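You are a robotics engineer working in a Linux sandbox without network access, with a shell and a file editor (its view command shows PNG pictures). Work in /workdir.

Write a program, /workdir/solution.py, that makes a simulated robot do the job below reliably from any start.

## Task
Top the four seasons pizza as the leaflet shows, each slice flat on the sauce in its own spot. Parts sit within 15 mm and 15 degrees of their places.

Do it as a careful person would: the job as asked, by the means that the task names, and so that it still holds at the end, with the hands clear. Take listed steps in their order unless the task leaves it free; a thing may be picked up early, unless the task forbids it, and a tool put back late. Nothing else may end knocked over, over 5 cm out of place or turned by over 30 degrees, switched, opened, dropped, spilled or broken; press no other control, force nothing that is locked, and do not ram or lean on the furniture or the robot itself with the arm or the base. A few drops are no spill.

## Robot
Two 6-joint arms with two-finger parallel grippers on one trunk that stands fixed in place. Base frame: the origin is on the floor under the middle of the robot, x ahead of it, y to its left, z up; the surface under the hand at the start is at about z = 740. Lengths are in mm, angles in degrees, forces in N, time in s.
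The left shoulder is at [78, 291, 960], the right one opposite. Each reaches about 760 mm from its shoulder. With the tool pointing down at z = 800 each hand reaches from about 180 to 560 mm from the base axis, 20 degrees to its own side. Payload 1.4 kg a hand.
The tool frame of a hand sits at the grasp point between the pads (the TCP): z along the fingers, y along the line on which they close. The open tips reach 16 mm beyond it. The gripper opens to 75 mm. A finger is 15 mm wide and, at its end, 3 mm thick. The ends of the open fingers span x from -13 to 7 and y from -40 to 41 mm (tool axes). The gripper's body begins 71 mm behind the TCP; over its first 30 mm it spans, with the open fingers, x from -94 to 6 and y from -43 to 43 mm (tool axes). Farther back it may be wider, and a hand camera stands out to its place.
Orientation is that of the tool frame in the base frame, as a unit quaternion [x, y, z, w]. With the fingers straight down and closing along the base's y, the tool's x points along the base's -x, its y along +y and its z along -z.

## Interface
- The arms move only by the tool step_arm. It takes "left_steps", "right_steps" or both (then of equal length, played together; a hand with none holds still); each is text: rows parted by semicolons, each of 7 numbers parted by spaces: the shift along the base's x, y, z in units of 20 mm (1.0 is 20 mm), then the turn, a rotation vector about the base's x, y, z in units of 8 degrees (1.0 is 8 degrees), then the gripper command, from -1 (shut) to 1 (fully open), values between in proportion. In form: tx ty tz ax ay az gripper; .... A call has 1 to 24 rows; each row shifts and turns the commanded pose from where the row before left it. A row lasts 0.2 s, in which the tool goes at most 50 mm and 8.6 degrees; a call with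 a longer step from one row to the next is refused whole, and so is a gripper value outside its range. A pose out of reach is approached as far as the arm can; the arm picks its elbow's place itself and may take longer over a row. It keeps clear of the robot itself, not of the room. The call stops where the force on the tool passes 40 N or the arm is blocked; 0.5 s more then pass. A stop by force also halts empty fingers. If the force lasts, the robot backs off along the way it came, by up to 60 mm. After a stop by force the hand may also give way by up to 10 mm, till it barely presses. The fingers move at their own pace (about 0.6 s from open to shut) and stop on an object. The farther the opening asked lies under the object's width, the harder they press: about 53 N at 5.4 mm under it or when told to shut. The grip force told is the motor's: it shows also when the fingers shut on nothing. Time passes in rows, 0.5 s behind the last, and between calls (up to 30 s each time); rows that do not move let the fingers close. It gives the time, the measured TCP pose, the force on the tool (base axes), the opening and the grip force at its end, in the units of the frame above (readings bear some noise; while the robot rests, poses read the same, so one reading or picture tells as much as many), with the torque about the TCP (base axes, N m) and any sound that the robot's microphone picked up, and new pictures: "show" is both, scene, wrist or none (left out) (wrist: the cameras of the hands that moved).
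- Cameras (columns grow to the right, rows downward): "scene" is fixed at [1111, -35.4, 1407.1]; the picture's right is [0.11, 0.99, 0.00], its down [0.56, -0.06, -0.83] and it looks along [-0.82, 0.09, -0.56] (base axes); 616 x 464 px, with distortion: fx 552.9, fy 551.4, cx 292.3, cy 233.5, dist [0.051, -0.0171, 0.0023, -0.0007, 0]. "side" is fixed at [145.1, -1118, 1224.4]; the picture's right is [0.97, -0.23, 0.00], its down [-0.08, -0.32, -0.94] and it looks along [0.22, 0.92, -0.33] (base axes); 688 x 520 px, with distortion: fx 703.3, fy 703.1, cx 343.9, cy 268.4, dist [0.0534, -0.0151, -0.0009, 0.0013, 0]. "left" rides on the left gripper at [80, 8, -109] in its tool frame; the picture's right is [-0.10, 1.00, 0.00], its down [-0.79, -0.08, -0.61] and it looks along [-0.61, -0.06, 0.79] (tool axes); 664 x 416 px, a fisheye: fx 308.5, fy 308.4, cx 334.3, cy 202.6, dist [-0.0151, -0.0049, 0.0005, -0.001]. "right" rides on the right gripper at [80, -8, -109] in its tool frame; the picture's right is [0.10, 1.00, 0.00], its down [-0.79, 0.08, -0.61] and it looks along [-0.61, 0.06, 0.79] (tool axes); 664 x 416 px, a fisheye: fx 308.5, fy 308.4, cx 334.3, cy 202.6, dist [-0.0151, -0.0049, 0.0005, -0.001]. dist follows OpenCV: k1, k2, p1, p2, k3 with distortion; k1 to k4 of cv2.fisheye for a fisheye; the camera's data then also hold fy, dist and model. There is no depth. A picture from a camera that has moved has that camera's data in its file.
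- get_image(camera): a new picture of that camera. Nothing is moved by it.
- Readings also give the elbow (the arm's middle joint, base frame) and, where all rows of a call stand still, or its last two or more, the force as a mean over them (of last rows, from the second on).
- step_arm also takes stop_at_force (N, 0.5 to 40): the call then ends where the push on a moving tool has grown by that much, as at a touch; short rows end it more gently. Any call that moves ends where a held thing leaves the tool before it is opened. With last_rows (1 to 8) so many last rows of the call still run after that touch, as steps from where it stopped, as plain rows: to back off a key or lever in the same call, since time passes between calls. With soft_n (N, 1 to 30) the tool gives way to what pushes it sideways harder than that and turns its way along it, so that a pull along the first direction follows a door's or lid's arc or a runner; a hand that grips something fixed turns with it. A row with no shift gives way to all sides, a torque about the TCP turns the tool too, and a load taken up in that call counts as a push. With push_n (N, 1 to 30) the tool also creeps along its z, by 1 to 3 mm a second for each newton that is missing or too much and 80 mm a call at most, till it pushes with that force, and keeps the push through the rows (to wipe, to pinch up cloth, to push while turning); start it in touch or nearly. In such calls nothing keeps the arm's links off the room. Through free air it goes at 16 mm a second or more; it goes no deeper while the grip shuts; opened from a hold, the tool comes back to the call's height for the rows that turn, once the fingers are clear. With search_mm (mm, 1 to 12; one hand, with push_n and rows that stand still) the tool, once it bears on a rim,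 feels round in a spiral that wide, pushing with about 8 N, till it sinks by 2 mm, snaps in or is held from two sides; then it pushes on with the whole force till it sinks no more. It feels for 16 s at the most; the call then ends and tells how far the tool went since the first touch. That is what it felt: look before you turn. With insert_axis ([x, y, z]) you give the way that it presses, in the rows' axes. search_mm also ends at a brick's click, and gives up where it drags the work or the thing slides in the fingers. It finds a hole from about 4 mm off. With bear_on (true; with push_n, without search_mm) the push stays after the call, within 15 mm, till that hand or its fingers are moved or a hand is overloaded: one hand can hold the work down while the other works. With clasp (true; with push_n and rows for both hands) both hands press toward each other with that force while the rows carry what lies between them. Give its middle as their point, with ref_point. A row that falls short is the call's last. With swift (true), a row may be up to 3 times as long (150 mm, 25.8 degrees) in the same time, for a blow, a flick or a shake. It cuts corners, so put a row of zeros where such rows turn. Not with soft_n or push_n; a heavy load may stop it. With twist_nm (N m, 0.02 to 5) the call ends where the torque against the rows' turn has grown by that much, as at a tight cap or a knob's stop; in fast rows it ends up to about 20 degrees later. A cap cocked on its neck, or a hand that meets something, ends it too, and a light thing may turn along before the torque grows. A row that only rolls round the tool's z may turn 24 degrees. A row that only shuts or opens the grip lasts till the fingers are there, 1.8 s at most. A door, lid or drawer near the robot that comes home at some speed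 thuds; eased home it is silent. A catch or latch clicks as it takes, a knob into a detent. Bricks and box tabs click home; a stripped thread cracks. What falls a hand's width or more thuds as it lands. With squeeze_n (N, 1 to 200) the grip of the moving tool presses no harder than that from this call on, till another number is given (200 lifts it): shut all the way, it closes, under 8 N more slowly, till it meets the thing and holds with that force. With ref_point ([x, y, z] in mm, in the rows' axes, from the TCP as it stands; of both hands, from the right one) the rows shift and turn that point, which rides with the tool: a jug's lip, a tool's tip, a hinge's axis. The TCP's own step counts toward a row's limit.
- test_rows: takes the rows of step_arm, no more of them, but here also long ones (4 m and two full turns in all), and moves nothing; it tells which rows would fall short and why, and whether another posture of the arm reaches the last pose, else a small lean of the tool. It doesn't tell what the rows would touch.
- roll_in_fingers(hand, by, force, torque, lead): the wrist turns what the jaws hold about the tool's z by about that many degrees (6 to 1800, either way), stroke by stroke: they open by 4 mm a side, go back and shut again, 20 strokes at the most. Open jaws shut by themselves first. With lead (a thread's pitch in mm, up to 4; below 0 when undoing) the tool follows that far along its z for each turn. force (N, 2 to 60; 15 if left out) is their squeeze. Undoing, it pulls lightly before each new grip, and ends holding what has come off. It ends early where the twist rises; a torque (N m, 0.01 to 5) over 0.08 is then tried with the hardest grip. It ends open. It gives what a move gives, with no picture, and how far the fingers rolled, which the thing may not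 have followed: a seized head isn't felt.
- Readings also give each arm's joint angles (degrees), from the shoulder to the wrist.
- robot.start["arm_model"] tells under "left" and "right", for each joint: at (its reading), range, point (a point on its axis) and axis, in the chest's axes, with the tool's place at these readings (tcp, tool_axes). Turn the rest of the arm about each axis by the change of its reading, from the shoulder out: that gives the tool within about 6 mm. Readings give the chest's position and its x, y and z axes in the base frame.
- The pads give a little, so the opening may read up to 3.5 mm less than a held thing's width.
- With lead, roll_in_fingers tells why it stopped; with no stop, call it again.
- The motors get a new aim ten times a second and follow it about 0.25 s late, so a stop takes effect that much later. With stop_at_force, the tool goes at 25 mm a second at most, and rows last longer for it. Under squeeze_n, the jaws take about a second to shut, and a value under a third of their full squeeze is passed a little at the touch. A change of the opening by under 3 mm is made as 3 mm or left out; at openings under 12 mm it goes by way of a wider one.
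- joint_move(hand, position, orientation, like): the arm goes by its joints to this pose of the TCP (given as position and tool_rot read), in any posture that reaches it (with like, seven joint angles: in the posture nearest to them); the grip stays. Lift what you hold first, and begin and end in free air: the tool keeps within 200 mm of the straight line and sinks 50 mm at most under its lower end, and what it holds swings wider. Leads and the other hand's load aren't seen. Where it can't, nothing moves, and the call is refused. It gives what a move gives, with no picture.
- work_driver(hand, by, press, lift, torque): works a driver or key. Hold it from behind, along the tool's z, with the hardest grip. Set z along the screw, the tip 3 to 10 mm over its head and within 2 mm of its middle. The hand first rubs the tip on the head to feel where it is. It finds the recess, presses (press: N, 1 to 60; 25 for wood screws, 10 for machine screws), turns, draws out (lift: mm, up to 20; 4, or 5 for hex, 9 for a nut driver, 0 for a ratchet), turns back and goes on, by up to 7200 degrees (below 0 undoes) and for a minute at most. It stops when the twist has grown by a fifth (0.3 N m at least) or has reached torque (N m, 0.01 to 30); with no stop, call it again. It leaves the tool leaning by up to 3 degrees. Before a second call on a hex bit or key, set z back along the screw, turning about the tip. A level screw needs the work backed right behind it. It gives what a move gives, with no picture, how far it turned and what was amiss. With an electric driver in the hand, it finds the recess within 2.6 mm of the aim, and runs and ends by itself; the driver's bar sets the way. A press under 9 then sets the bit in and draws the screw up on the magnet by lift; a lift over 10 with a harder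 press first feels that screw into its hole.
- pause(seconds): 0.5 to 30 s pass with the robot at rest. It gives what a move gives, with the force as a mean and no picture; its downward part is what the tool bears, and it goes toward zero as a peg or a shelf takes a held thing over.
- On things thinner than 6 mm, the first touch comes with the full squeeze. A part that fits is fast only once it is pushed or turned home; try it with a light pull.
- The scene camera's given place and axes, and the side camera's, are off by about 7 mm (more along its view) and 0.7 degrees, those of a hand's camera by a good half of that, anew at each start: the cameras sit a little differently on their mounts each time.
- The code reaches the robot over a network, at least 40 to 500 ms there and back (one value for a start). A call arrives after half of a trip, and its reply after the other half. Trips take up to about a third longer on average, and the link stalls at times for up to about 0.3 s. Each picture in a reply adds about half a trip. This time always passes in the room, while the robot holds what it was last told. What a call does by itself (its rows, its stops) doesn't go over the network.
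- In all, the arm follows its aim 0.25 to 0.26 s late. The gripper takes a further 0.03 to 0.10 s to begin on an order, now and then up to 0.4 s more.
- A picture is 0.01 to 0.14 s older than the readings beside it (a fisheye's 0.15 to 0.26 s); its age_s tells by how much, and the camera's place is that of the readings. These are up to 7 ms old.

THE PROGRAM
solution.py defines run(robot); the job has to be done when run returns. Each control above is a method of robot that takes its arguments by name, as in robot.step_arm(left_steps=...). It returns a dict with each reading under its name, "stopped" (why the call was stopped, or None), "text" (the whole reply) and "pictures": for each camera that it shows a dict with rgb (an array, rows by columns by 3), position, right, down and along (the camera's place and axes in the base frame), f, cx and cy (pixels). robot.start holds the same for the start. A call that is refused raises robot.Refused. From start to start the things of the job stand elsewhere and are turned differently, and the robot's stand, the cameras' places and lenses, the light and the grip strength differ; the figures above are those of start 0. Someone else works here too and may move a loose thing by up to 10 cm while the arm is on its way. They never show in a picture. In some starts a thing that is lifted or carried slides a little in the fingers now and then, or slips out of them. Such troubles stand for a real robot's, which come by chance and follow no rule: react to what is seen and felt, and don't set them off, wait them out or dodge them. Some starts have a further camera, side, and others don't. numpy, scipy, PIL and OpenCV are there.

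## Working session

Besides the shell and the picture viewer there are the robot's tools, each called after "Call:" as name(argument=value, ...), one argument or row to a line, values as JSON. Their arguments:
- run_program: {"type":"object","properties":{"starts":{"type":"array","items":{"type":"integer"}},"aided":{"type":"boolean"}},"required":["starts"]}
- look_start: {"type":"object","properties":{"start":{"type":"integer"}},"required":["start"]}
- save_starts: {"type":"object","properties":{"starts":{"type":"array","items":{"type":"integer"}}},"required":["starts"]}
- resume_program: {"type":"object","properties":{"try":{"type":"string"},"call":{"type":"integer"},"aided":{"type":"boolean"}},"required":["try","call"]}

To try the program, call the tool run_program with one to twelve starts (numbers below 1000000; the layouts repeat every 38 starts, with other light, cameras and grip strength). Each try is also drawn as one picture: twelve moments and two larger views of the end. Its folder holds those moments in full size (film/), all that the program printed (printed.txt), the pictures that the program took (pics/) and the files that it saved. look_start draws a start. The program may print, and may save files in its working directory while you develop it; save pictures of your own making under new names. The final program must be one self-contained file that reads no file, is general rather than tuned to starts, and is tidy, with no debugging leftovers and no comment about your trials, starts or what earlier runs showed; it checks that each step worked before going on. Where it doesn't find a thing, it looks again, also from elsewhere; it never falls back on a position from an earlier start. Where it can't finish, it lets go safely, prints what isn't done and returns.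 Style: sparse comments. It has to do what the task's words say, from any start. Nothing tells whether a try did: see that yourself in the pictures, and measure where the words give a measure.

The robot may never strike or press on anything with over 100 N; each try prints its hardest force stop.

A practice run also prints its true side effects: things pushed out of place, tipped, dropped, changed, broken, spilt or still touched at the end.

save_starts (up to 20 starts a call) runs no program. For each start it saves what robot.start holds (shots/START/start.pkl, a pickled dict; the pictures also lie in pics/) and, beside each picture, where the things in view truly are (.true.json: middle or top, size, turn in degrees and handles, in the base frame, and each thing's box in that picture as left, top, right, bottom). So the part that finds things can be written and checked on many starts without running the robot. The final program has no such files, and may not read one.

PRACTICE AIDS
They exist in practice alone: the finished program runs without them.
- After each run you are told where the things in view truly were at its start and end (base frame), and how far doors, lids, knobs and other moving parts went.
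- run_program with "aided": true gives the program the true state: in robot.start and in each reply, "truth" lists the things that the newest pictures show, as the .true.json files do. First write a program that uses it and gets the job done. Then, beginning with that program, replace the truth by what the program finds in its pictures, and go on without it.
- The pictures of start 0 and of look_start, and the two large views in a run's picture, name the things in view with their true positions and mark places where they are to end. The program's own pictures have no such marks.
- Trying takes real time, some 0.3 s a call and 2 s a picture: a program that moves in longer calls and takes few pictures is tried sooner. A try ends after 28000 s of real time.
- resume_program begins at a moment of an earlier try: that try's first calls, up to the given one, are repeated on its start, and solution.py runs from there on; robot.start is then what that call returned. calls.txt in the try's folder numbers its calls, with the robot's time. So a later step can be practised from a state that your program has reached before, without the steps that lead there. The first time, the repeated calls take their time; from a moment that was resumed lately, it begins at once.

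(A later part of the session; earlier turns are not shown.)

```bash
cd /workdir; cat src/f_hand.py
```

```text
def tool_pose(stance):
    """A stance is x and y between the pads, z of the fingertips, yaw and pitch."""
    R = attitude(*stance[3:])
    return stance[:3] - np.r_[(R @ PAD)[:2], min(R[2] @ NEAR_TIP, R[2] @ FAR_TIP)], R


def at_height(stance, z):
    return np.r_[stance[:2], z, stance[3:]]


def camera_pose(picture):
    axes = np.array([picture[key] for key in ("right", "down", "along")]).T
    return np.array(picture["position"]), Rotation.from_matrix(axes).as_matrix()


class Hand:
    """One arm, steered by where its fingers truly are."""

    def __init__(self, robot, side, world):
        self.robot, self.side, self.world = robot, side, world
        self.arm = Arm(robot.start, side)
        self.slots = np.arange(36) + 36 * (side == "right")
        self.outward = 1 if side == "left" else -1
        self.q, self.slack = self.arm.rest, np.zeros(6)
        self.read(robot.start)
        self.stay()
        self.opening, self.squeeze_limit = self.width, 200
        self.held = self.hold = self.origin = self.view = self.camera_slopes = None

        picture = robot.start["pictures"][side]
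        self.mount = self.nominal = joined(inverted(self.reading), camera_pose(picture))
        self.mount_fits = []
        self.find_mount(picture)
        view = View(picture, joined(self.pose(), self.mount))
        view.cover_gripper(self.pose(), self.width)
        self.gains = view.white_balance(WORK_AREA.mean(0), TABLE)

    def read(self, reply):
        def value(name):
            return reply[f"{self.side}_{name}"]

        self.reading = np.array(value("position")), Rotation.from_quat(value("tool_rot")).as_matrix()
        self.width, self.squeeze = value("width"), value("finger_force")
        q = np.radians(value("joint angles"))[self.arm.joints]
        turn = np.degrees(q - self.q)
        self.q, self.slack = q, np.where(abs(turn) > 0.15, np.sign(turn), self.slack)
        self.world.drift(self, norm(turn))

    def pose(self, change=0):
        true = self.arm.true_pose(self.q, self.slack, self.world.errors[self.slots] + change)
        return moved(self.reading, step_between(self.arm.forward(self.q)[:2], true))

    def stay(self):
        """Takes the place where the hand has stopped as the one it was sent to."""
        t, R = self.pose()
        angles = bearing(R[:, 1]) - 90, -np.degrees(np.arcsin(R[2, 0]))
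        self.command, self.target = self.reading, None
        self.stance = self.unwound(np.r_[t - tool_pose(np.r_[0, 0, 0, angles])[0], angles])

    def heading(self, xy):
        return bearing(xy - self.arm.foot[:2])

    def unwound(self, stance):
        heading = self.heading(stance[:2])
        return np.r_[stance[:3], heading + wrap(stance[3] - heading), stance[4]]

    def reaches(self, stance, margin=7):
        """Whether the arm can stand there, clear of the trunk and with its camera above all things."""
        goal = tool_pose(stance)
        camera = placed(goal, BULGES[0])
        if abs(wrap(stance[3] - self.heading(stance[:2]))) > 100 or self.world.room(camera[:2], camera[2] - 23) < 20:
            return False
        q = self.arm.inverse(goal, 0, self.world.errors[self.slots], margin)
        return q is not None and all((norm(np.maximum(placed(pose, BULGES)[:, ::2] - TRUNK_EDGE, 0)) > BULGE_ROOM).all()
                                     for pose in (goal, self.arm.forward(q)[:2]))

    def aim(self, stance, origin, again):
        """Joints and reading at a stance, and the command that gets there from `origin` against friction."""
        goal, errors = tool_pose(stance), self.world.errors[self.slots]
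        q = self.arm.inverse(goal, self.slack, errors, margin=0)
        if q is None:
            return self.q, *[moved(goal, step_between(self.pose(), self.reading))] * 2
        target, slopes = self.arm.forward(q)[:2], self.arm.slopes(q)
        way = np.clip(np.linalg.solve(slopes, step_between(origin, target)) / 0.15, -1, 1)
        target = moved(target, step_between(self.arm.true_pose(q, np.where(abs(way) < 1, self.slack, way), errors), goal))
        lead = self.arm.sticking(q)
        if again:
            lead = np.clip(np.sign(way) * np.linalg.solve(slopes, step_between(origin, self.command)), lead, lead + 0.3)
        return q, target, moved(target, slopes @ (lead * way))

    def send(self, poses, openings):
        """Commands a row for each pose. False if the robot stopped or fell short on the way."""
        rows = []
        for pose, opening in zip(poses, openings):
            step = step_between(self.command, pose) / np.repeat([20, 8], 3)
            rows.append(" ".join(f"{value:.4f}" for value in [*step, min(opening / 37.5 - 1, 1)]))
            self.command, self.opening = pose, opening
        for first in range(0, len(rows), 24):
            steps = {f"{self.side}_steps": ";".join(rows[first:first + 24])}
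            try:
                reply = self.robot.step_arm(**steps, squeeze_n=self.squeeze_limit)
                self.read(reply)
                failed = reply["stopped"] or f"{self.side} hand out of reach" in reply["text"]
            except self.robot.Refused as refusal:
                print("A move was refused:", refusal)
                failed = True
            if failed:
                self.stay()
                return False
        return True

    def move(self, *stances, pace=40, again=False):
        """Straight legs through the stances, at up to `pace` mm a row.

        A stretched arm lags and sways, so it goes slower and is given time to come to rest.
        """
        poses, q, target, command = [], self.q, self.reading, self.command
        for stance in stances:
            start, end, elbow = self.stance, self.unwound(stance), q[2]
            before = step_between(tool_pose(start), command)
            q, target, command = self.aim(end, target, again)
            whole, change = end - start, step_between(tool_pose(end), command) - before
            speed = pace * np.clip(np.degrees(min(elbow, q[2])) / 65, 0.6, 1)
            effort = max(norm(whole[:3] + change[:3]) / speed, (norm(whole[3:]) + norm(change[3:])) / 7.5)
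            count = int(np.ceil(effort + min(2, 2 * effort - 0.6))) or 1
            speeds = np.minimum(np.minimum(np.arange(count) + 1, count - np.arange(count)), 3)
            poses += [moved(tool_pose(start + part * whole), before + part * change)
                      for part in np.cumsum(speeds) / speeds.sum()]
            poses += [command] * 2 * int(q[2] < np.radians(48))
            self.stance = end
        self.target = target
        return self.send(poses, [self.opening] * len(poses))

    def miss(self):
        return step_between(self.pose(), tool_pose(self.stance))[:3]

    def shift(self, stance, within=1.5):
        """A short, slow and exact move. Gives the distance that is left."""
        for count in range(5):
            if not self.move(stance, pace=15, again=count > 0):
                return np.inf
            if norm(self.miss()) < within + 0.4 * count or count and self.miss()[2] < -6:
                break
        return norm(self.miss())

    def tow(self, pace):
        """Makes up for the way by which a load has kept the hand back, then eases off."""
        for _ in range(2):
            short = np.r_[self.miss()[:2], 0, 0, 0, 0]
            if norm(short) < 3:
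                break
            parts = np.linspace(0, 1, 3 + int(norm(short) / pace))[1:]
            if not self.send([moved(self.command, part * short) for part in parts], [self.opening] * len(parts)):
                return False
        return self.move(self.stance, pace=15)

    def rise(self, z=CLEAR, pace=20):
        return self.stance[2] > z - 1 or self.move(at_height(self.stance, z), pace=pace)

    def travel(self, stance):
        """Up, across and down."""
        legs = [at_height(self.stance, CLEAR)] * int(self.stance[2] < CLEAR - 1)
        legs += [at_height(stance, CLEAR)] * int(stance[2] < CLEAR - 1)
        return self.move(*legs, stance, pace=30 if self.held else 45)

    def set_fingers(self, *openings):
        self.send([self.command] * len(openings), openings)

    def open(self, opening):
        self.opening = opening
        for _ in range(3):
            if opening - self.width > 2 or self.width - opening > 3:
                self.set_fingers(opening)
        self.squeeze_limit = 200

    def shut(self):
        """Closes on the crust and keeps up a light squeeze. Gives the width of what is held."""
        self.squeeze_limit = 4
        for _ in range(3):
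            self.set_fingers(0, 0, 0)
            if self.squeeze > 2:
                break
        return self.width

    def pinch(self, width):
        """Closes on a soft slice by the opening alone.

        A set squeeze overshoots and dents it, and so does a step begun in touch. So the fingers
        stop short of it and then take their least step: one of 3 mm, made when over 2 are asked.
        """
        near = width + 1.8
        for count in range(9):
            self.set_fingers(near + 0.1 * (count % 3))
            reached = self.width
            clear = reached > near - 0.45 and self.squeeze < 0.4
            for step in (2.15, 2.4):
                if clear and self.width > reached - 1.2:
                    self.set_fingers(self.width - step)
            self.opening = self.width + 0.6
            if self.squeeze >= 1 or self.squeeze >= 0.4 and self.felt() >= 1:
                return True
            if self.width < reached - 1.2 or self.squeeze >= 0.4:
                near = self.width + 1.9 + self.squeeze / 2
            self.set_fingers(near + 7)
        return False

    def felt(self):
        self.set_fingers(self.opening)
        return self.squeeze

    def holds(self):
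        """Whether the fingers still feel something; the reading is noisy, so a low one is repeated."""
        return self.squeeze >= 0.35 or self.felt() >= 0.35 or self.felt() >= 0.35

    def find_mount(self, picture):
        """Tells from the fingers in its picture how the camera sits on the hand."""
        fit = Fingers(self.width).locate(View(picture, self.nominal))
        if fit.support > 0.75:
            self.mount_fits.append(step_between(self.nominal, joined(inverted(fit.pose), self.nominal)))
            self.mount = moved(self.nominal, np.median(self.mount_fits, axis=0))

    def settle(self):
        """Waits till the arm rests in free air, where a miss tells that the command isn't as known here."""
        for _ in range(3):
            before = self.reading[0]
            self.read(self.robot.pause(seconds=0.5))
            if norm(self.reading[0] - before) < 3:
                break
        if self.stance[2] > SAUCE + 12:
            off = np.clip(step_between(self.target or self.reading, self.reading), -3, 3)
            step = step_between(self.reading, self.command) + 0.2 * off
            self.command = moved(self.reading, self.arm.trailing(self.q, step))
        self.target = None

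    def look(self):
        self.settle()  # a picture is older than the pose that comes with it
        self.study(self.robot.get_image(camera=self.side)["pictures"][self.side])

    def study(self, picture):
        self.reading = joined(camera_pose(picture), inverted(self.nominal))
        if len(self.mount_fits) < 5 and self.width > 70:
            self.find_mount(picture)
        tool = self.pose()
        view = self.view = View(picture, joined(tool, self.mount), self.gains)
        view.cover_gripper(tool, self.width)
        self.camera_slopes = 100 * np.array([step_between(view.pose, joined(self.pose(change), self.mount))
                                             for change in 0.01 * np.eye(36)]).T
        if self.held:
            self.check_hold(view, tool)
        self.world.observe(self)

    def check_hold(self, view, tool):
        """Measures how the held slice, which gives a little, sits between the fingers."""
        thing, across = self.held, tool[1][:, 1]
        t, R = thing.pose = joined(tool, self.hold)
        natural = np.ptp(thing.shape.footprint @ (across @ R)[:2])
        squash = np.eye(3) - np.clip(1 - (self.width + 1) / natural, 0, 0.2) * np.outer(across, across)
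        guess = t, squash @ R
        fit = (thing.shape.measure(view, guess, (2, 2, 1.5, 4, 4, 6))
               or thing.shape.measure(view, thing.shape.align(view, guess), (5, 5, 3, 12, 12, 12)))
        if fit and norm(fit.pose[0] - t) < 15:
            ray = unit(fit.pose[0] - view.pose[0])  # along it, the slice's size tells too little
            thing.pose = (fit.pose[0] + ray * (ray @ (t - fit.pose[0])),
                          Rotation.from_matrix(np.linalg.solve(squash, fit.pose[1])).as_matrix())
            thing.sightings = [(view, thing.pose)]
            self.hold = joined(inverted(tool), thing.pose)
        view.cover(thing.hull(), 3)
```

```bash
cd /workdir; head -c 29000 src/g_job.py
```

```text
TURNS = np.arange(-180, 180, 10.0)
PITCHES = (14, 20, 26, 31, 36, 40, 43, 46)
# Pitches to pick and to place at. Next to the trunk only an upright hand has room.
TRANSFERS = [(pitch, pitch) for pitch in PITCHES] + [(0, 0), (0, 14), (0, 26), (-12, 14)]
MARGINS = [(9, 0), (6, 10), (4, 30), (2, 70)]  # to the joints' limits, and the cost of each


def crowding(gap, wanted):
    return np.maximum(wanted - gap, 0) ** 2


class Grip:
    """A slice between the pads, with the hand turned by `turn` against it."""

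    def __init__(self, shape, turn):
        outline = turned(shape.footprint, -turn)
        across = outline[:, 1]
        along = sum(outline[abs(across - end) < 0.5, 0].mean() for end in (across.min(), across.max()))
        self.turn, self.width = turn, np.ptp(across)
        self.middle = turned(np.array([along, across.min() + across.max()]) / 2, turn)

    def fingers(self, play):
        """Points of the fingertips in the slice's frame, opened by `play` a side."""
        points = [[x, side * (self.width / 2 + y)] for x in (-10, -4, 3, 10)
                  for y in (0, play + 3.5) for side in (1, -1)]
        return self.middle + turned(points, self.turn)

    def stance(self, xy, yaw, z, pitch):
        return np.r_[xy + turned(self.middle, yaw), z, yaw + self.turn, pitch]


class Spot:
    """A place of the leaflet, which goes with the base."""

    def __init__(self, world, shape, offset):
        self.world, self.shape, self.offset = world, shape, offset

    @property
    def yaw(self):
        return self.world.base.yaw + LEAFLET_UP

    @property
    def xy(self):
        return self.world.base.xy + turned(self.offset, self.yaw)

    def holds(self, thing):
        flat = thing.floor < self.world.base.pose[0][2] + 3 and thing.pose[1][2, 2] > np.cos(np.radians(7))
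        upright = thing.shape is not MUSHROOM or abs(wrap(thing.yaw - self.yaw)) < 10
        return thing.shape is self.shape and norm(thing.xy - self.xy) < 11 and flat and upright

    def blocked_by(self, thing):
        return thing.distance(self.xy) < self.shape.radius - 8

    def filled(self):
        return self.world.base is not None and any(map(self.holds, self.world.things))


class Job:
    def __init__(self, robot):
        self.world = World()
        self.hands = [Hand(robot, side, self.world) for side in ("left", "right")]
        self.spots = [Spot(self.world, shape, polar(*place)) for shape, places in LEAFLET for place in places]
        self.busy = list(self.hands)
        self.slippery = []  # bearings on the base at which the crust slipped

    def use(self, hand):
        """Parks the other hand out of the way."""
        for other in self.busy:
            if other is not hand:
                other.travel(np.array([300, 420 * other.outward, 900, 0, 0]))
        self.busy = [hand]
        return hand

    def nearest_hands(self, xy):
        return sorted(self.hands, key=lambda hand: norm(xy - hand.arm.foot[:2]) - 60 * (hand in self.busy))

    def open_spots(self):
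        return [spot for spot in self.spots if not spot.filled()]

    def spot_for(self, thing):
        """The first open spot of a slice's kind on which no other lies."""
        others = [other for other in self.spare(self.world.toppings()) if other is not thing]
        free = [spot for spot in self.open_spots()
                if spot.shape is thing.shape and not any(map(spot.blocked_by, others))]
        return min(free, key=lambda spot: not spot.blocked_by(thing), default=None)

    def spare(self, things):
        return [thing for thing in things if not any(spot.holds(thing) for spot in self.spots)]

    def look_from(self, hand, *stance):
        stance = np.array(stance, float)
        if not hand.reaches(stance):
            return False
        hand.opening = 75
        self.use(hand).travel(stance)
        hand.look()
        return True

    def search(self, hands, found):
        """Looks over the table, ever more closely, till `found` says so."""
        rounds = [[(420, 300, 860, 8), (520, 330, 850, 20), (280, 260, 870, 0)],
                  [(300, 450, 850, 0), (450, 450, 840, 14), (450, 130, 850, 14), (280, 80, 850, 0)],
                  [(x, y, 830, 14 + (x > 400) * 10) for y in (440, 300, 160, 20) for x in (310, 400, 490)]]
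        for places in rounds:
            for hand in hands:
                for x, y, z, pitch in places:
                    if found():
                        return True
                    y *= hand.outward
                    self.look_from(hand, x, y, z, hand.heading(np.array([x, y])) / 2, pitch)
        return bool(found())

    def look_at_base(self, hand, xy, slant=0):
        """A picture of the whole base from above."""
        yaw = hand.heading(xy) + slant
        return any(self.look_from(hand, *xy - polar(back, yaw), z, yaw, pitch) for back, z, pitch
                   in ((55, 865, 10), (70, 855, 14), (90, 850, 20), (110, 845, 26), (140, 845, 32)))

    def find_base(self, near=None):
        """Takes the base's pose afresh, from close by."""
        world = self.world
        for slant in (0, 0, 30, -30):
            if near is None:
                if not self.search(self.hands, lambda: world.base):
                    return False
                near = world.base.xy
            world.forget_base()
            for hand in self.nearest_hands(near):
                if not world.base:
                    self.look_at_base(hand, near, slant)
            if world.base and norm(world.base.xy - near) < 45:
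                return True
            near = world.base.xy if world.base else None
        return world.base is not None

    def find_board(self):
        """Looks with the idle hand too, then all round the base for as long as that hides the board."""
        middle, hands = self.world.base.xy, sorted(self.hands, key=lambda hand: hand in self.busy)
        self.look_at_base(hands[0], middle)
        for hand, side in itertools.product(hands, (0, -90, 90, 180)):
            if not self.world.all_of(BOARD):
                self.look_at_base(hand, middle + polar(70, side))

    def seat(self, spots):
        """Where the base is to lie: the middle of its board, as nearly as the reach to the spots allows."""
        middle = (self.world.all_of(BOARD) or [self.world.base])[0].xy
        places = middle + square(120, 3).reshape(-1, 2)
        reach = [norm(places + spot.offset - self.hands[spot.shape not in (TOMATO, MUSHROOM)].arm.foot[:2])
                 for spot in spots]
        return places[(norm(places - middle) + 10 * (np.max(reach, axis=0, initial=625) - 625)).argmin()]

    def plan_stroke(self, seat):
        """The best way to slide the base by its crust: a hand and its stances.

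        Drawn sideways by the crust, the base turns about a point beyond its middle.
        """
        base, pivot = self.world.base, 80
        to_turn = wrap(-LEAFLET_UP - base.yaw)
        side, turn, pull = np.mgrid[0:360:10, -50:51:2.5, -50:101:4].reshape(3, -1)

        def middle(part, i=slice(None)):
            half = side[i] + part * turn[i] / 2
            swing = 2 * pivot * np.sin(np.radians(part * turn[i] / 2))
            return base.xy + polar(part * pull[i], half) + polar(swing, half + 90)

        off = norm(middle(1) - seat)
        cost = abs(to_turn - turn) + 0.6 * off + 3 * np.maximum(off - 40, 0) + 0.05 * np.maximum(-pull, 0)
        cost += sum(20 * (abs(wrap(side - base.yaw - slipped)) < 25) for slipped in self.slippery)
        best = [np.flatnonzero(side == one)[np.argsort(cost[side == one])[[0, 30, 120]]] for one in np.unique(side)]
        plans = []
        for i in np.ravel(best):
            parts = np.linspace(0, 1, 4)
            path = middle(parts, i) + polar(115, side[i] + parts * turn[i])
            z = placed(base.pose, lifted(polar(105, side[i] - base.yaw), 0))[2] + 1.5
            inner = base.xy + polar(96, side[i] + np.array([-5, 0, 5]))
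            if self.world.room(inner, z, base).min() < 4 or path[:, 0].max() > seat[0] + 140:
                continue
            for hand in self.hands:
                yaws = side[i] + parts * turn[i] + 90
                yaws += 180 * (abs(wrap(yaws.mean() - hand.heading(path.mean(0)))) > 90)
                plans += [(cost[i] + 0.5 * pitch + 2 * (hand not in self.busy), hand,
                           np.c_[lifted(path, z), yaws, [pitch] * 4]) for pitch in PITCHES[:5]]
        for _, hand, stances in sorted(plans, key=lambda plan: plan[0]):
            if all(map(hand.reaches, stances[[0, 3, 1]])):
                return hand, stances
        return None

    def stroke(self, hand, stances):
        """Pinches the crust and slides the base. Gives where its middle should now be."""
        base = self.world.base
        before = base.pose[0]
        hand.opening = 38
        self.use(hand).travel(at_height(stances[0], stances[0, 2] + 22))
        hand.open(38)
        hand.look()
        if base not in self.world.things or norm(base.pose[0] - before) > 12:
            return base.xy
        stances = stances + np.r_[base.pose[0] - before - 6 * UP, 0, 0]  # bearing lightly on the sauce
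        end, held = base.xy, False
        if (hand.shift(at_height(stances[0], stances[0, 2] + 10), 2) < 5
                and hand.move(stances[0], pace=15, again=True) and 9 < hand.shut() < 25):
            held = hand.move(*stances[1:], pace=20) and hand.tow(15)
            end = hand.stance[:2] + turned(base.xy - stances[0, :2], hand.stance[3] - stances[0, 3])
        if not held:
            self.slippery.append(bearing(stances[0, :2] - base.xy) - base.yaw)
        hand.open(32)
        hand.rise()
        return end

    def push(self, seat):
        """Eases the base along from behind, which leaves toppings at rest. False if no hand can."""
        base = self.world.base
        way = bearing(seat - base.xy)
        path = lifted([base.xy - polar(140, way), seat - polar(127, way)], BOARD_TOP + 6)
        for pitch, hand in itertools.product((26, 20, 14, 31, 36, 0), self.nearest_hands(path[1, :2])):
            yaw = way + 180 * (abs(wrap(way - hand.heading(path[0, :2]))) > 90)
            start, end = np.c_[path, [[yaw, pitch]] * 2]
            if hand.reaches(start) and hand.reaches(end):
                hand.opening = 75
                self.use(hand).travel(at_height(start, CLEAR))
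                if hand.shift(start, 2) < 4 and hand.move(end, pace=4) and hand.tow(4):
                    hand.move(end - np.r_[polar(10, way), 0, 0, 0], pace=10)
                hand.rise()
                return True
        return False

    def seat_base(self):
        """Slides and turns the base till it lies on its board the way up that the leaflet shows."""
        world, spots = self.world, self.open_spots()
        for _ in range(14):
            if not world.base:
                return
            seat = self.seat(spots)
            there = norm(world.base.xy - seat) < 9
            if world.toppings():
                if there or not self.push(seat):
                    return
                self.find_base(seat)
            else:
                plan = not (there and abs(wrap(world.base.yaw + LEAFLET_UP)) < 5) and self.plan_stroke(seat)
                if not plan:
                    return
                self.find_base(self.stroke(*plan))

    def seated(self):
        base = self.world.base
        return base and norm(base.xy - self.seat([])) < 12 and abs(wrap(base.yaw + LEAFLET_UP)) < 13

    def pick_costs(self, thing, grips):
        points = thing.xy + turned([grip.fingers(4) for grip in grips], thing.yaw)
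        room = self.world.room(points, thing.floor + 3, thing).min(-1)
        widths = np.array([grip.width for grip in grips])
        cost = crowding(room, 5) + 1000 * (widths > widths.min() + 1.8)
        if thing not in self.world.toppings():
            rims = [thing.room_to_rims(points, view, pose[0]).min(-1) for view, pose in thing.sightings]
            cost += np.mean(crowding(np.array(rims), 5), axis=0) if rims else 0
        cost += (30 * polar(1, TURNS + thing.yaw + 90) @ thing.pose[1][:2, 2]) ** 2
        for yaw in thing.failed_yaws:
            cost += 40 * (abs(wrap(2 * (TURNS + thing.yaw - yaw))) < 50)
        return cost

    def place_costs(self, spot, grips, without=None):
        """For each grip: how crowded the best place round the spot is, and that place."""
        shifts = square(6, 1).reshape(-1, 2)
        places = spot.xy + shifts[norm(shifts) < 6.1]
        outline = places[:, None] + turned(spot.shape.footprint, spot.yaw)
        cost = 2 * crowding(self.world.room(outline, SAUCE + 3, without).min(-1), 4.5)
        cost += 0.35 * norm(places - spot.xy) ** 2
        for other in self.spots:
            if other is not spot and norm(other.xy - spot.xy) < 65 and not other.filled():
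                cost += 0.5 * crowding(other.shape.distance(turned(outline - other.xy, -other.yaw)).min(-1), 6)
        best = np.argsort(cost)[:40]
        fingers = places[best, None] + turned([grip.fingers(2) for grip in grips], spot.yaw)[:, None]
        cost = cost[best] + crowding(self.world.room(fingers, SAUCE + 3, without).min(-1), 4)
        return cost.min(1), places[best[cost.argmin(1)]]

    def plan_transfer(self, thing, spot, hands):
        """The hand, pitch and grip that best take a slice to a spot."""
        grips = [Grip(thing.shape, turn) for turn in TURNS]
        picking, placing = self.pick_costs(thing, grips), self.place_costs(spot, grips, thing)[0]
        twist = abs(wrap(TURNS[:, None] - TURNS)) * (thing.shape is MUSHROOM)
        plans = []
        for hand in hands:
            strain = [(wrap(TURNS + at.yaw - hand.heading(at.xy)) / 40) ** 2 for at in (thing, spot)]
            if norm(hand.stance[:2] - thing.xy) < 25:
                strain[0] += 5 * (abs(wrap(TURNS + thing.yaw - hand.stance[3])) > 6)
            cost = (picking + strain[0])[:, None] + placing + strain[1] + np.where(twist > 0, 300 + 5 * twist, 0)
            pairs = np.argwhere((cost < 1000) & (strain[0] < 12)[:, None] & (strain[1] < 7))
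            for (first, last), (margin, risk) in itertools.product(TRANSFERS, MARGINS):
                risk += 0.6 * abs(first - 14) + 3 * max(first - 40, 0) + last - first
                plans += [(cost[i, j] + risk, hand, first, last, margin, i, j) for i, j in pairs]

        @functools.cache
        def reaches(hand, pitch, margin, i, at):
            z = thing.floor if at is thing else SAUCE
            return hand.reaches(grips[i].stance(at.xy, at.yaw, z + 3, pitch), margin)

        for _, hand, first, last, margin, i, j in sorted(plans, key=lambda plan: plan[0]):
            if reaches(hand, first, margin, i, thing) and reaches(hand, last, margin, j, spot):
                return hand, first, grips[i]
        return None

    def hover(self, thing, spot):
        """Brings a hand over a slice and looks at it. Gives the hand, pitch and grip, or None."""
        hands, hand = self.nearest_hands(thing.xy), None
        for count in range(4):
            plan = self.plan_transfer(thing, spot, hands)
            if not plan:
                break
            _, pitch, grip = plan
            stance = grip.stance(thing.xy, thing.yaw, max(thing.pose[0][2] + 18, SAUCE + 16), pitch)
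            if hand and thing.seen_in(hand.view) and (count > 2 or norm(hand.unwound(stance) - hand.stance) < 18):
                return plan
            hand = self.use(plan[0])
            hands, hand.opening = [hand], grip.width + 9
            hand.travel(stance)
            hand.look()
            if not self.world.base or thing not in self.spare(self.world.slices()):
                return None
        thing.failed_yaws.append(hand.stance[3] if hand else 0)
        return None

    def pick(self, thing, spot):
        """Takes up a slice. Gives the hand that holds it, or None."""
        plan = self.hover(thing, spot)
        if not plan:
            return None
        hand, pitch, grip = plan
        stance = grip.stance(thing.xy, thing.yaw, thing.floor + 2.5, pitch)
        hand.open(grip.width + 9)
        thing.failed_yaws.append(stance[3])
        if (hand.shift(at_height(stance, thing.pose[0][2] + 4), 2) < 4 and hand.shift(stance) < 3
                and hand.pinch(grip.width)):
            t, R = joined(inverted(hand.pose()), thing.pose)
            t[1] = turned(-grip.middle, -grip.turn)[1]
            if hand.rise() and hand.holds():
                hand.held, hand.hold, hand.origin = thing, (t, R), stance
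                self.world.forget(thing)
                return hand
        hand.open(grip.width + 9)
        hand.rise()
        hand.look()
        return None

    def landing(self, hand, spot):
        """The stance that stands the held slice in its spot, or None if there is no way."""
        base, shape, level = self.world.base, hand.held.shape, hand.origin[4]
        in_hand = -bearing((attitude(0, level) @ hand.hold[1])[:, 0])
        twists = np.array([0, -4, 4, -8, 8]) if shape is MUSHROOM else TURNS
        turns = twists + (in_hand if shape is MUSHROOM else hand.stance[3] - spot.yaw)
        costs, places = self.place_costs(spot, [Grip(shape, turn) for turn in turns])
        costs += (wrap(spot.yaw + turns - hand.heading(spot.xy)) / 40) ** 2
        if shape is MUSHROOM:
            costs += 3 * twists ** 2
        elif norm(hand.stance[:2] - spot.xy) < 25:
            costs += 5 * (twists != 0)
        pitches = [level] + [pitch for pitch in PITCHES if 0 < pitch - level <= 26]
        plans = [(cost + risk + 3 * (pitch - level) + 5 * (pitch != hand.stance[4]), i, pitch, margin - 1)
                 for i, cost in enumerate(costs) for pitch in pitches for margin, risk in MARGINS]
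        for _, i, pitch, margin in sorted(plans):
            stance = np.r_[0, 0, 0, spot.yaw + turns[i], pitch]
            pose = joined(tool_pose(stance), hand.hold)
            lowest = placed(pose, lifted(shape.footprint, -shape.height))[:, 2].min()
            sauce = placed(base.pose, lifted(turned(places[i] - base.xy, -base.yaw), 0))[2]
            height = np.clip(-lowest - SINK / 2, 1, 6 + (pitch - level) / 4)
            stance[:3] = *places[i] - placed(pose, -shape.height * UP)[:2], sauce + height
            if hand.reaches(stance, margin):
                return hand.unwound(stance)
        return None

    def let_go(self, hand):
        thing, hand.held = hand.held, None
        thing.pose = joined(hand.pose(), hand.hold)
        hand.open(hand.width + 6.5)
        hand.rise(pace=15)
        return thing

    def place(self, hand, spot):
        """Carries the held slice to a spot and lets it go there, else puts it back."""
        world, shape = self.world, hand.held.shape
        looked = False
        for _ in range(5):
            stance = self.landing(hand, spot) if world.base and hand.holds() else None
            if stance is None:
                break
            above = at_height(stance, stance[2] + 16)
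            if not looked or norm(above - hand.stance) > 8:
                looked = hand.travel(above) and hand.holds()
                if looked:
                    hand.look()
                    spot = world.base and self.spot_for(hand.held)
                    if not spot:
                        break
                continue
            aside = norm(step_between(hand.pose(), tool_pose(above))[:2])
            looked = (aside < 1.2 or hand.shift(above, 1.2) < 4) and hand.holds() and hand.shift(stance) < 6
            if looked:
                thing = self.let_go(hand)
                foot, top = placed(thing.pose, -shape.height * UP), world.base.pose[0][2] - SINK + shape.height
                world.lay(shape, (lifted(foot[:2], top), spin(UP * np.radians(thing.yaw))))
                hand.look()
                return
        if hand.holds():
            hand.travel(at_height(hand.origin, hand.origin[2] + 16))
            hand.shift(at_height(hand.origin, hand.origin[2] + 1))
        self.let_go(hand)
        hand.opening = 75
        hand.move(at_height(hand.stance, 835))
        hand.look()

    def next_slice(self):
        """The slice to move next: one that lies in the way of the leaflet's next step, else one for it."""
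        world, shape = self.world, self.open_spots()[0].shape
        spots = [spot for spot in self.open_spots() if spot.shape is shape]
        strays = [thing for thing in self.spare(world.toppings())
                  if thing.shape is shape or any(spot.blocked_by(thing) for spot in spots)]
        for thing in sorted(strays, key=lambda thing: -thing.floor):
            if self.spot_for(thing):
                return thing
        hands = self.hands if shape in (TOMATO, MUSHROOM) else self.hands[::-1]
        self.search(hands, lambda: not world.base or spots[0].filled() or self.spare(world.all_of(shape)))
        return min(self.spare(world.all_of(shape)) if world.base else [], default=None,
                   key=lambda thing: norm(thing.xy - spots[0].xy) + 300 * len(thing.failed_yaws))

    def work(self):
        world = self.world
        for _ in range(36):
            if not world.base:
                for board in world.all_of(BOARD):
                    world.forget(board)
                if not self.find_base():
                    return
                self.find_board()
                self.seat_base()
            elif self.open_spots():
                first, thing = self.open_spots()[0], self.next_slice()
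                spot = thing and self.spot_for(thing)
                hand = spot and self.pick(thing, spot)
                if hand:
                    self.place(hand, spot)
                elif world.base and not spot and not first.filled():
                    return
            else:
                self.look_at_base(self.nearest_hands(world.base.xy)[0], world.base.xy)
                if not self.open_spots() and not self.seated():
                    self.seat_base()
                if not self.open_spots():
                    return


def run(robot):
    job = Job(robot)
    job.work()
    job.use(None)
    missing = [BASE.name] * (not job.seated()) + [spot.shape.name for spot in job.open_spots()]
    print("Not done: " + ", ".join(missing) if missing else "The pizza is topped.")
```

```bash
cd /workdir; cat src/z_dev.py; cat tmp/brief.sh tmp/tv.sh tmp/tw.sh; cat tmp/touch.py; cat tmp/sub.py; ls runs | tail -30; du -sh runs
```

```text
# ---- development harness (not in the final program)
import pickle, traceback, functools, time as _time
_run = run
_log, _calls, _truth, _lines = [], [], {}, []
def _say(*a):
    _lines.append(' '.join(str(x) for x in a))
class _Proxy:
    def __init__(s, r):
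        s._r, s.Refused = r, r.Refused
        s.start = s._note('start', {}, r.start)
    def _note(s, name, kw, reply):
        _log.append((name, kw, reply)); _calls.append(_time.time())
        if reply.get('stopped'): _say('   STOP', len(_log) - 1, reply['stopped'][:400])
        if 'out of reach' in reply.get('text', ''): _say('   REACH', len(_log) - 1, [(k, v) for k, v in reply.items() if 'reach' in k])
        return {k: v for k, v in reply.items() if k != 'truth'}
    def __getattr__(s, name):
        return lambda **kw: s._note(name, kw, getattr(s._r, name)(**kw))
def _fmt(x):
    if isinstance(x, dict): return ''
    if isinstance(x, Hand): return x.side[0].upper()
    if isinstance(x, Thing): return x.shape.name[:4] + str(np.round(x.pose[0]).astype(int).tolist())
    if isinstance(x, Spot): return 'spot' + str(np.round(x.offset).astype(int).tolist())
    if isinstance(x, Grip): return 'g%d' % x.turn
    if isinstance(x, (np.ndarray, float)): return str(np.round(x, 1).tolist()).replace(' ', '')
    if isinstance(x, (list, tuple)): return '(' + ' '.join(map(_fmt, x)) + ')'
    return getattr(x, 'name', None) or ('f' if callable(x) else str(x))
def _trace(cls, name, extra=None):
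    f = getattr(cls, name)
    def g(s, *a, **k):
        n, args = len(_log), _fmt(a); out = f(s, *a, **k)
        _say(n, '%.0fs' % next((r['time'] for _, _, r in _log[::-1] if 'time' in r), 0), name, args, '->', _fmt(out), extra(s, *a) if extra else '', '+%d' % (len(_log) - n))
        return out
    setattr(cls, name, g)
def _errs(hand, *a):
    T = _log and _log[-1][2].get("truth") or []; out = []; w = hand.world
    for t in w.things + ([hand.held] if hand.held else []):
        if not t.seen_in(hand.view):
            if t.misses or t is hand.held: out.append(t.shape.name[:3] + '-miss')
            continue
        c = [x for x in T if t.shape.name in x['name']]
        if not c: out.append(t.shape.name[:3]); continue
        x = min(c, key=lambda x: norm(t.xy - x['centre'][:2])); d = t.xy - x['centre'][:2]
        z = t.pose[0][2] - (x['foot_top_z'][1] - 9 * (t.shape is BASE))
        out.append('%s%s(%.0f,%.0f,%.0f%s)' % ('H' * (t is hand.held), t.shape.name[:3], *d, z, ',%.0f' % wrap(t.yaw - x['yaw'] - 90 * (t.shape is MUSHROOM)) if t.shape in (BASE, MUSHROOM) else ''))
    return hand.side[0].upper() + ' ' + ' '.join(out)
for _n in ('stroke', 'push', 'seat_base', 'plan_transfer', 'pick', 'place', 'find_base', 'seat', 'landing'): _trace(Job, _n)
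_trace(Hand, 'study', _errs); _trace(Hand, 'pinch', lambda h, *a: 'w%.1f F%.1f' % (h.width, h.squeeze)); _trace(Hand, 'shut'); _trace(Hand, 'set_fingers', lambda h, *a: 'w%.1f F%.1f' % (h.width, h.squeeze)); _trace(Hand, 'shift'); _trace(Hand, 'move', lambda h, *a: _fmt(h.miss()) + (' F%.1f' % h.squeeze if h.held else '')); _trace(World, 'forget_base'); _trace(Job, 'search', lambda j, *a: _fmt(j.spare(j.world.slices())) + _fmt(j.open_spots()[:1])); _trace(Job, 'find_board')
def _verdict():
    T = next((r['truth'] for _, _, r in _log[::-1] if r.get('truth')), None)
    if not T: return 'no truth'
    b = [t for t in T if t['name'] == 'pizza base']
    if not b: return 'no base'
    b = b[0]; out = []; worst = 0
    for shape, places in LEAFLET:
        c = [t for t in T if shape.name in t['name']]
        for p in places:
            xy = b['centre'][:2] + turned(polar(*p), b['yaw'] + 90)
            t = min(c, key=lambda t: norm(xy - t['centre'][:2]), default=None)
            if t is None: out.append('none'); worst = 99; continue
            d = norm(xy - t['centre'][:2]); dz = t['foot_top_z'][0] - 760; a = wrap(t['yaw'] - b['yaw']) * (shape is MUSHROOM)
            out.append('%.0f' % d + ('z%d' % dz if abs(dz) > 1 else '') + ('t%d' % t['tilt'] if t['tilt'] > 2 else '') + ('/%d' % a if shape is MUSHROOM else ''))
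            worst = max(worst, d, abs(a), t['tilt'], 5 * abs(dz))
    return ('OK ' if worst < 15 else 'FAIL ') + ' '.join(out) + ' yaw %d' % b['yaw']
def run(robot):
    t0 = _time.time(); p = _Proxy(robot)
    try: _run(p)
    except Exception: _say(traceback.format_exc()); print(traceback.format_exc()[-600:])
    finally:
        if 'truth' in robot.start: p.get_image(camera='scene')
        print(_verdict(), 'calls', len(_log), 'pics', sum(n == 'get_image' for n, _, _ in _log), 'real %.0f' % (_time.time() - t0))
        open('trace.txt', 'w').write('\n'.join(_lines) + '\n' + _verdict() + '\n')
        [pickle.dump(_log[k:k + 150], open('log%d.pkl' % (k // 150), 'wb')) for k in range(0, len(_log), 150)]; pickle.dump(_calls, open('times.pkl', 'wb'))
#!/bin/sh
# brief.sh RUN : one token per step
grep -E " (pick|place|stroke|push|find_base|search|pinch|find_board) |STOP|REACH|Trace|Error" runs/$1/trace.txt | awk '
/STOP|REACH|Trace|Error/ {printf "\n  !%s\n", substr($0,1,160); next}
$3=="search" { if ($NF!="+0") printf "search%s ", $NF; next}
$3=="pinch" { if ($NF!="+2") printf "(pinch%s %s %s %s) ", $NF, $6, $7, $8; next}
$3=="pick" { split($4,a,"["); r=$(NF-1); printf "%s@%s:%s%s ", substr(a[1],2,3), $1, (r=="None"?"FAIL":r), $NF; next}
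$3=="place" { printf "pl%s | ", $NF; next}
{printf "%s%s ", $3, $NF}
END {print ""}'
tail -1 runs/$1/trace.txt
#!/bin/sh
# tv.sh RUN from to [width]
grep -v " move \| shift \|set_fing\|landing\|plan_tr\| seat (" runs/$1/trace.txt | awk -v a=$2 -v b=$3 '{n=($1=="STOP"||$1=="REACH")?$2:$1} n>=a && n<=b' | sed 's/study () -> None //; s/ +0$//; s/ -> None//' | cut -c1-${4:-170}
#!/bin/sh
# tw.sh RUN a b : full trace without noise
grep -v "landing\| seat (" runs/$1/trace.txt | awk -v a=$2 -v b=$3 '{n=($1=="STOP"||$1=="REACH")?$2:$1} n>=a && n<=b' | sed 's/study () -> None //; s/ +0$//; s/ -> None//; s/set_fingers/sf/; s/ +1$//; s/ -> True//' | cut -c1-${4:-140}
import sys,re,glob,numpy as np
for f in sorted(glob.glob('runs/02[3-9]*/trace.txt')+glob.glob('runs/03*/trace.txt')):
    L=open(f).read().split('\n'); out=[]; picks=[]; side='?'
    for k,l in enumerate(L):
        if ' study ' in l: side=l.split('None ')[1][0]
        if ' shut ' in l:
            m=[x for x in L[:k] if ' move ' in x][-1]
            a=re.findall(r'\[([^\]]*)\]',m); st=np.array(a[-2].split(','),float); mi=np.array(a[-1].split(','),float)
            out.append('%s%.1f(p%d)'%(side,st[2]-mi[2]-(st[2]+4.5),st[4]))
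        if ' pinch ' in l:
            m=[x for x in L[:k] if ' move ' in x][-1]; n=int(l.split()[0]); first=[x for x in L[:k] if x.startswith('%d '%n) and 'set_fingers' in x][0]
            a=re.findall(r'\[([^\]]*)\]',m); st=np.array(a[-2].split(','),float); mi=np.array(a[-1].split(','),float)
            picks.append('%s%.1f:%s'%(side,2.5-mi[2],re.search(r'F([\d.]+)',first).group(1)))
    print(f.split('/')[1],'sauce contact',*out); print('    est tip height:F',*picks)
def sub(path, *pairs):
    s=open(path).read()
    for a,b in pairs:
        assert s.count(a)==1,(path,a,s.count(a))
        s=s.replace(a,b)
    open(path,'w').write(s)
012_start0
012_start1
012_start2
013_start0
013_start3
014_start0
015_start0
015_start4
016_start0
016_start4
017_start0
017_start4
018_start0
018_start5
019_start0
019_start4
020_start0
020_start5
021_start0
021_start5
022_start7
022_start9
023_start11
023_start37
024_start30
024_start37
025_start15
025_start28
025_start31
025_start5
1.2G	runs
```

```bash
cd /workdir; cat tmp/bias1.py; cat tmp/bias2.py; cat tmp/rp.py; cat tmp/fz.py; cat tmp/logs.py
```

```text
"""errors of fits against the truth, for flat slices -> tmp/bias.pkl"""
exec(open('tmp/olv.py').read().split("if __name__")[0])
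S={s.name:s for s,_ in LEAFLET}; out=[]
for f in sorted(glob.glob('tmp/views_02[345]*.pkl')):
    run=f[10:-4]; L=loadlog(run)
    for e in pickle.load(open(f,'rb')):
        v=View(L[e['i']][2]['pictures'][e['side']],e['pose'],e['gains']); v.cover_gripper(e['tool'],e['width'])
        if e['held']: v.cover(placed(e['held'][1],np.vstack([lifted(S[e['held'][0]].footprint,z) for z in (0,-11)])),3)
        for x in e['truth']:
            s=S.get(x['name'].split()[0])
            if not s or x['tilt']>1 or x['foot_top_z'][0]>762: continue
            p=np.r_[x['centre'][:2],x['foot_top_z'][1]]+e['off']*[1,1,0]+[0,0,.3]; ray=p-v.pose[0]
            if norm(ray)>320: continue
            g=(p,spin(UP*np.radians(x['yaw']+90))); fit=s.measure(v,g)
            if not fit: continue
            d=fit.pose[0]-p; B=s.bias(v,fit.pose); C=np.linalg.inv(fit.information+np.diag(1/np.square(LOOSE)))+B; u=unit(ray)
            out.append(dict(run=run,i=e['i'],side=e['side'],name=s.name,r=norm(ray),depth=d@u,sd=np.sqrt(u@C[:3,:3]@u),tilt=np.degrees(np.arccos(fit.pose[1][2,2])),tsd=np.sqrt(C[3,3]+C[4,4]),sauce=x['foot_top_z'][0]>757,sight=fit.sight,sup=fit.support,elev=np.degrees(np.arcsin(-u[2])),lat=norm(d-u*(d@u))))
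pickle.dump(out,open('tmp/bias.pkl','wb'))
import pickle,numpy as np
np.set_printoptions(linewidth=200,suppress=True,precision=1)
D=pickle.load(open('tmp/bias.pkl','rb'))
for n in ('mozzarella','tomato','mushroom','courgette','olive'):
  for sauce in (0,1):
    for lo,hi in ((0,200),(200,320)):
        d=[x for x in D if x['name']==n and lo<x['r']<=hi and x['sauce']==sauce]
        if not d: continue
        pc=np.array([100*x['depth']/x['r'] for x in d]); t=np.array([x['tilt'] for x in d])
        print('%-10s sauce %d r<%d n%3d depth%% pct'%(n,sauce,hi,len(d)),np.percentile(pc,[0,5,50,95,100]),'model sd%% %.1f'%np.median([100*x['sd']/x['r'] for x in d]),' tilt',np.percentile(t,[50,95,100]),'sd %.1f'%np.median([x['tsd'] for x in d]),'lat',np.percentile([x['lat'] for x in d],[50,99]))
for run in sorted({x['run'] for x in D}):
    print(run,*['%s %s'%(side[0],' '.join('%s%.1f'%(n[:3],np.median([100*x['depth']/x['r'] for x in D if x['run']==run and x['side']==side and x['name']==n and x['r']<230] or [np.nan])) for n in ('mozzarella','tomato','mushroom','courgette','olive'))) for side in ('left','right')])
"""perception replay: rp.py RUN [indices to draw...]"""
import sys,pickle,time; sys.path.insert(0,'tmp')
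from mont import mont
exec(''.join(open(f'src/{f}.py').read() for f in('a_geom','b_arm','c_view','d_shapes','e_world','f_hand','g_job','z_dev')))
np.set_printoptions(linewidth=200,suppress=True,precision=2)
def draw(hand,tag,k=1):
    v=hand.view; im=cv2.resize(np.clip(v.rgb[...,::-1]*(.75+.45*v.free[...,None]),0,255).astype('u1'),None,fx=k,fy=k,interpolation=cv2.INTER_CUBIC)
    for t in hand.world.things+([hand.held] if hand.held else []):
        for p in v.project(placed(t.pose,t.shape.outline(eye_of(v,t.pose))[0]))[::1+(k<2)]: cv2.circle(im,tuple(int(x) for x in ((p+.5)*k)),0 if k<2 else 1,(0,255,0) if t.seen_in(v) else (255,0,255))
    cv2.putText(im,str(tag),(3,14),0,.5,(0,255,255),1); return im
def replay(run,show=(),each=None):
    L=__import__('logs').loadlog(run); _log.clear(); _lines.clear()
    class Rb: start=L[0][2]
    job=Job(Rb); H={h.side:h for h in job.hands}; ims=[]; _log.append(L[0])
    for i,(name,kw,r) in list(enumerate(L))[1:]:
        _log.append((name,kw,r))
        if name=='step_arm':
            h=H['left' if 'left_steps' in kw else 'right']; h.read(r); w=job.world
            pad=placed(h.pose(),PAD)
            if h.squeeze>.9 and not h.held:
                c=[t for t in w.slices() if norm(t.pose[0]-pad)<20]
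                if c: h.held=c[0]; h.w_held=h.width; h.hold=joined(inverted(h.pose()),c[0].pose); w.forget(c[0])
                elif h.width<22 and w.base: w.forget_base()
            elif h.held and h.squeeze<.4 and h.width>h.w_held+3:
                t=h.held; h.held=None; t.pose=joined(h.pose(),h.hold)
                if w.base and norm(t.xy-w.base.xy)<110: w.lay(t.shape,(lifted(t.xy,w.base.pose[0][2]-SINK+t.shape.height),spin(UP*np.radians(t.yaw))))
        elif name=='pause':
            n=L[i+1][1].get('camera') if i+1<len(L) else None
            if n in H: H[n].read(r)
        elif kw.get('camera') in H:
            h=H[kw['camera']]; h.study(r['pictures'][h.side])
            if i in show: ims.append(draw(h,i))
            if each: each(i,h,r)
    return job,ims
if __name__=='__main__':
    t0=time.time(); job,ims=replay(sys.argv[1],list(map(int,sys.argv[2:]))); print('\n'.join(_lines),time.time()-t0)
    if ims: mont(ims,'tmp/a.png',2)
import sys; sys.path.insert(0,'tmp')
import numpy as np
from logs import loadlog
L=loadlog(sys.argv[1]); s=sys.argv[2]; z=0
for i in range(int(sys.argv[3]),int(sys.argv[4])+1):
    n,kw,r=L[i]
    if s+'_steps' in kw:
        R=np.array([x.split() for x in kw[s+'_steps'].split(';')],float); z+=R[:,2].sum()*20
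    if s+'_position' in r: print(i,n[:5],'cmd dz %.1f'%z,r[s+'_position'],r[s+'_contact_force'],r[s+'_width'],r[s+'_finger_force'])
import pickle,glob,os
def loadlog(run):
    d=f'/workdir/runs/{run}'
    if os.path.exists(d+'/log.pkl'): return pickle.load(open(d+'/log.pkl','rb'))
    return [e for k in range(len(glob.glob(d+'/log*.pkl'))) for e in pickle.load(open(f'{d}/log{k}.pkl','rb'))]
```

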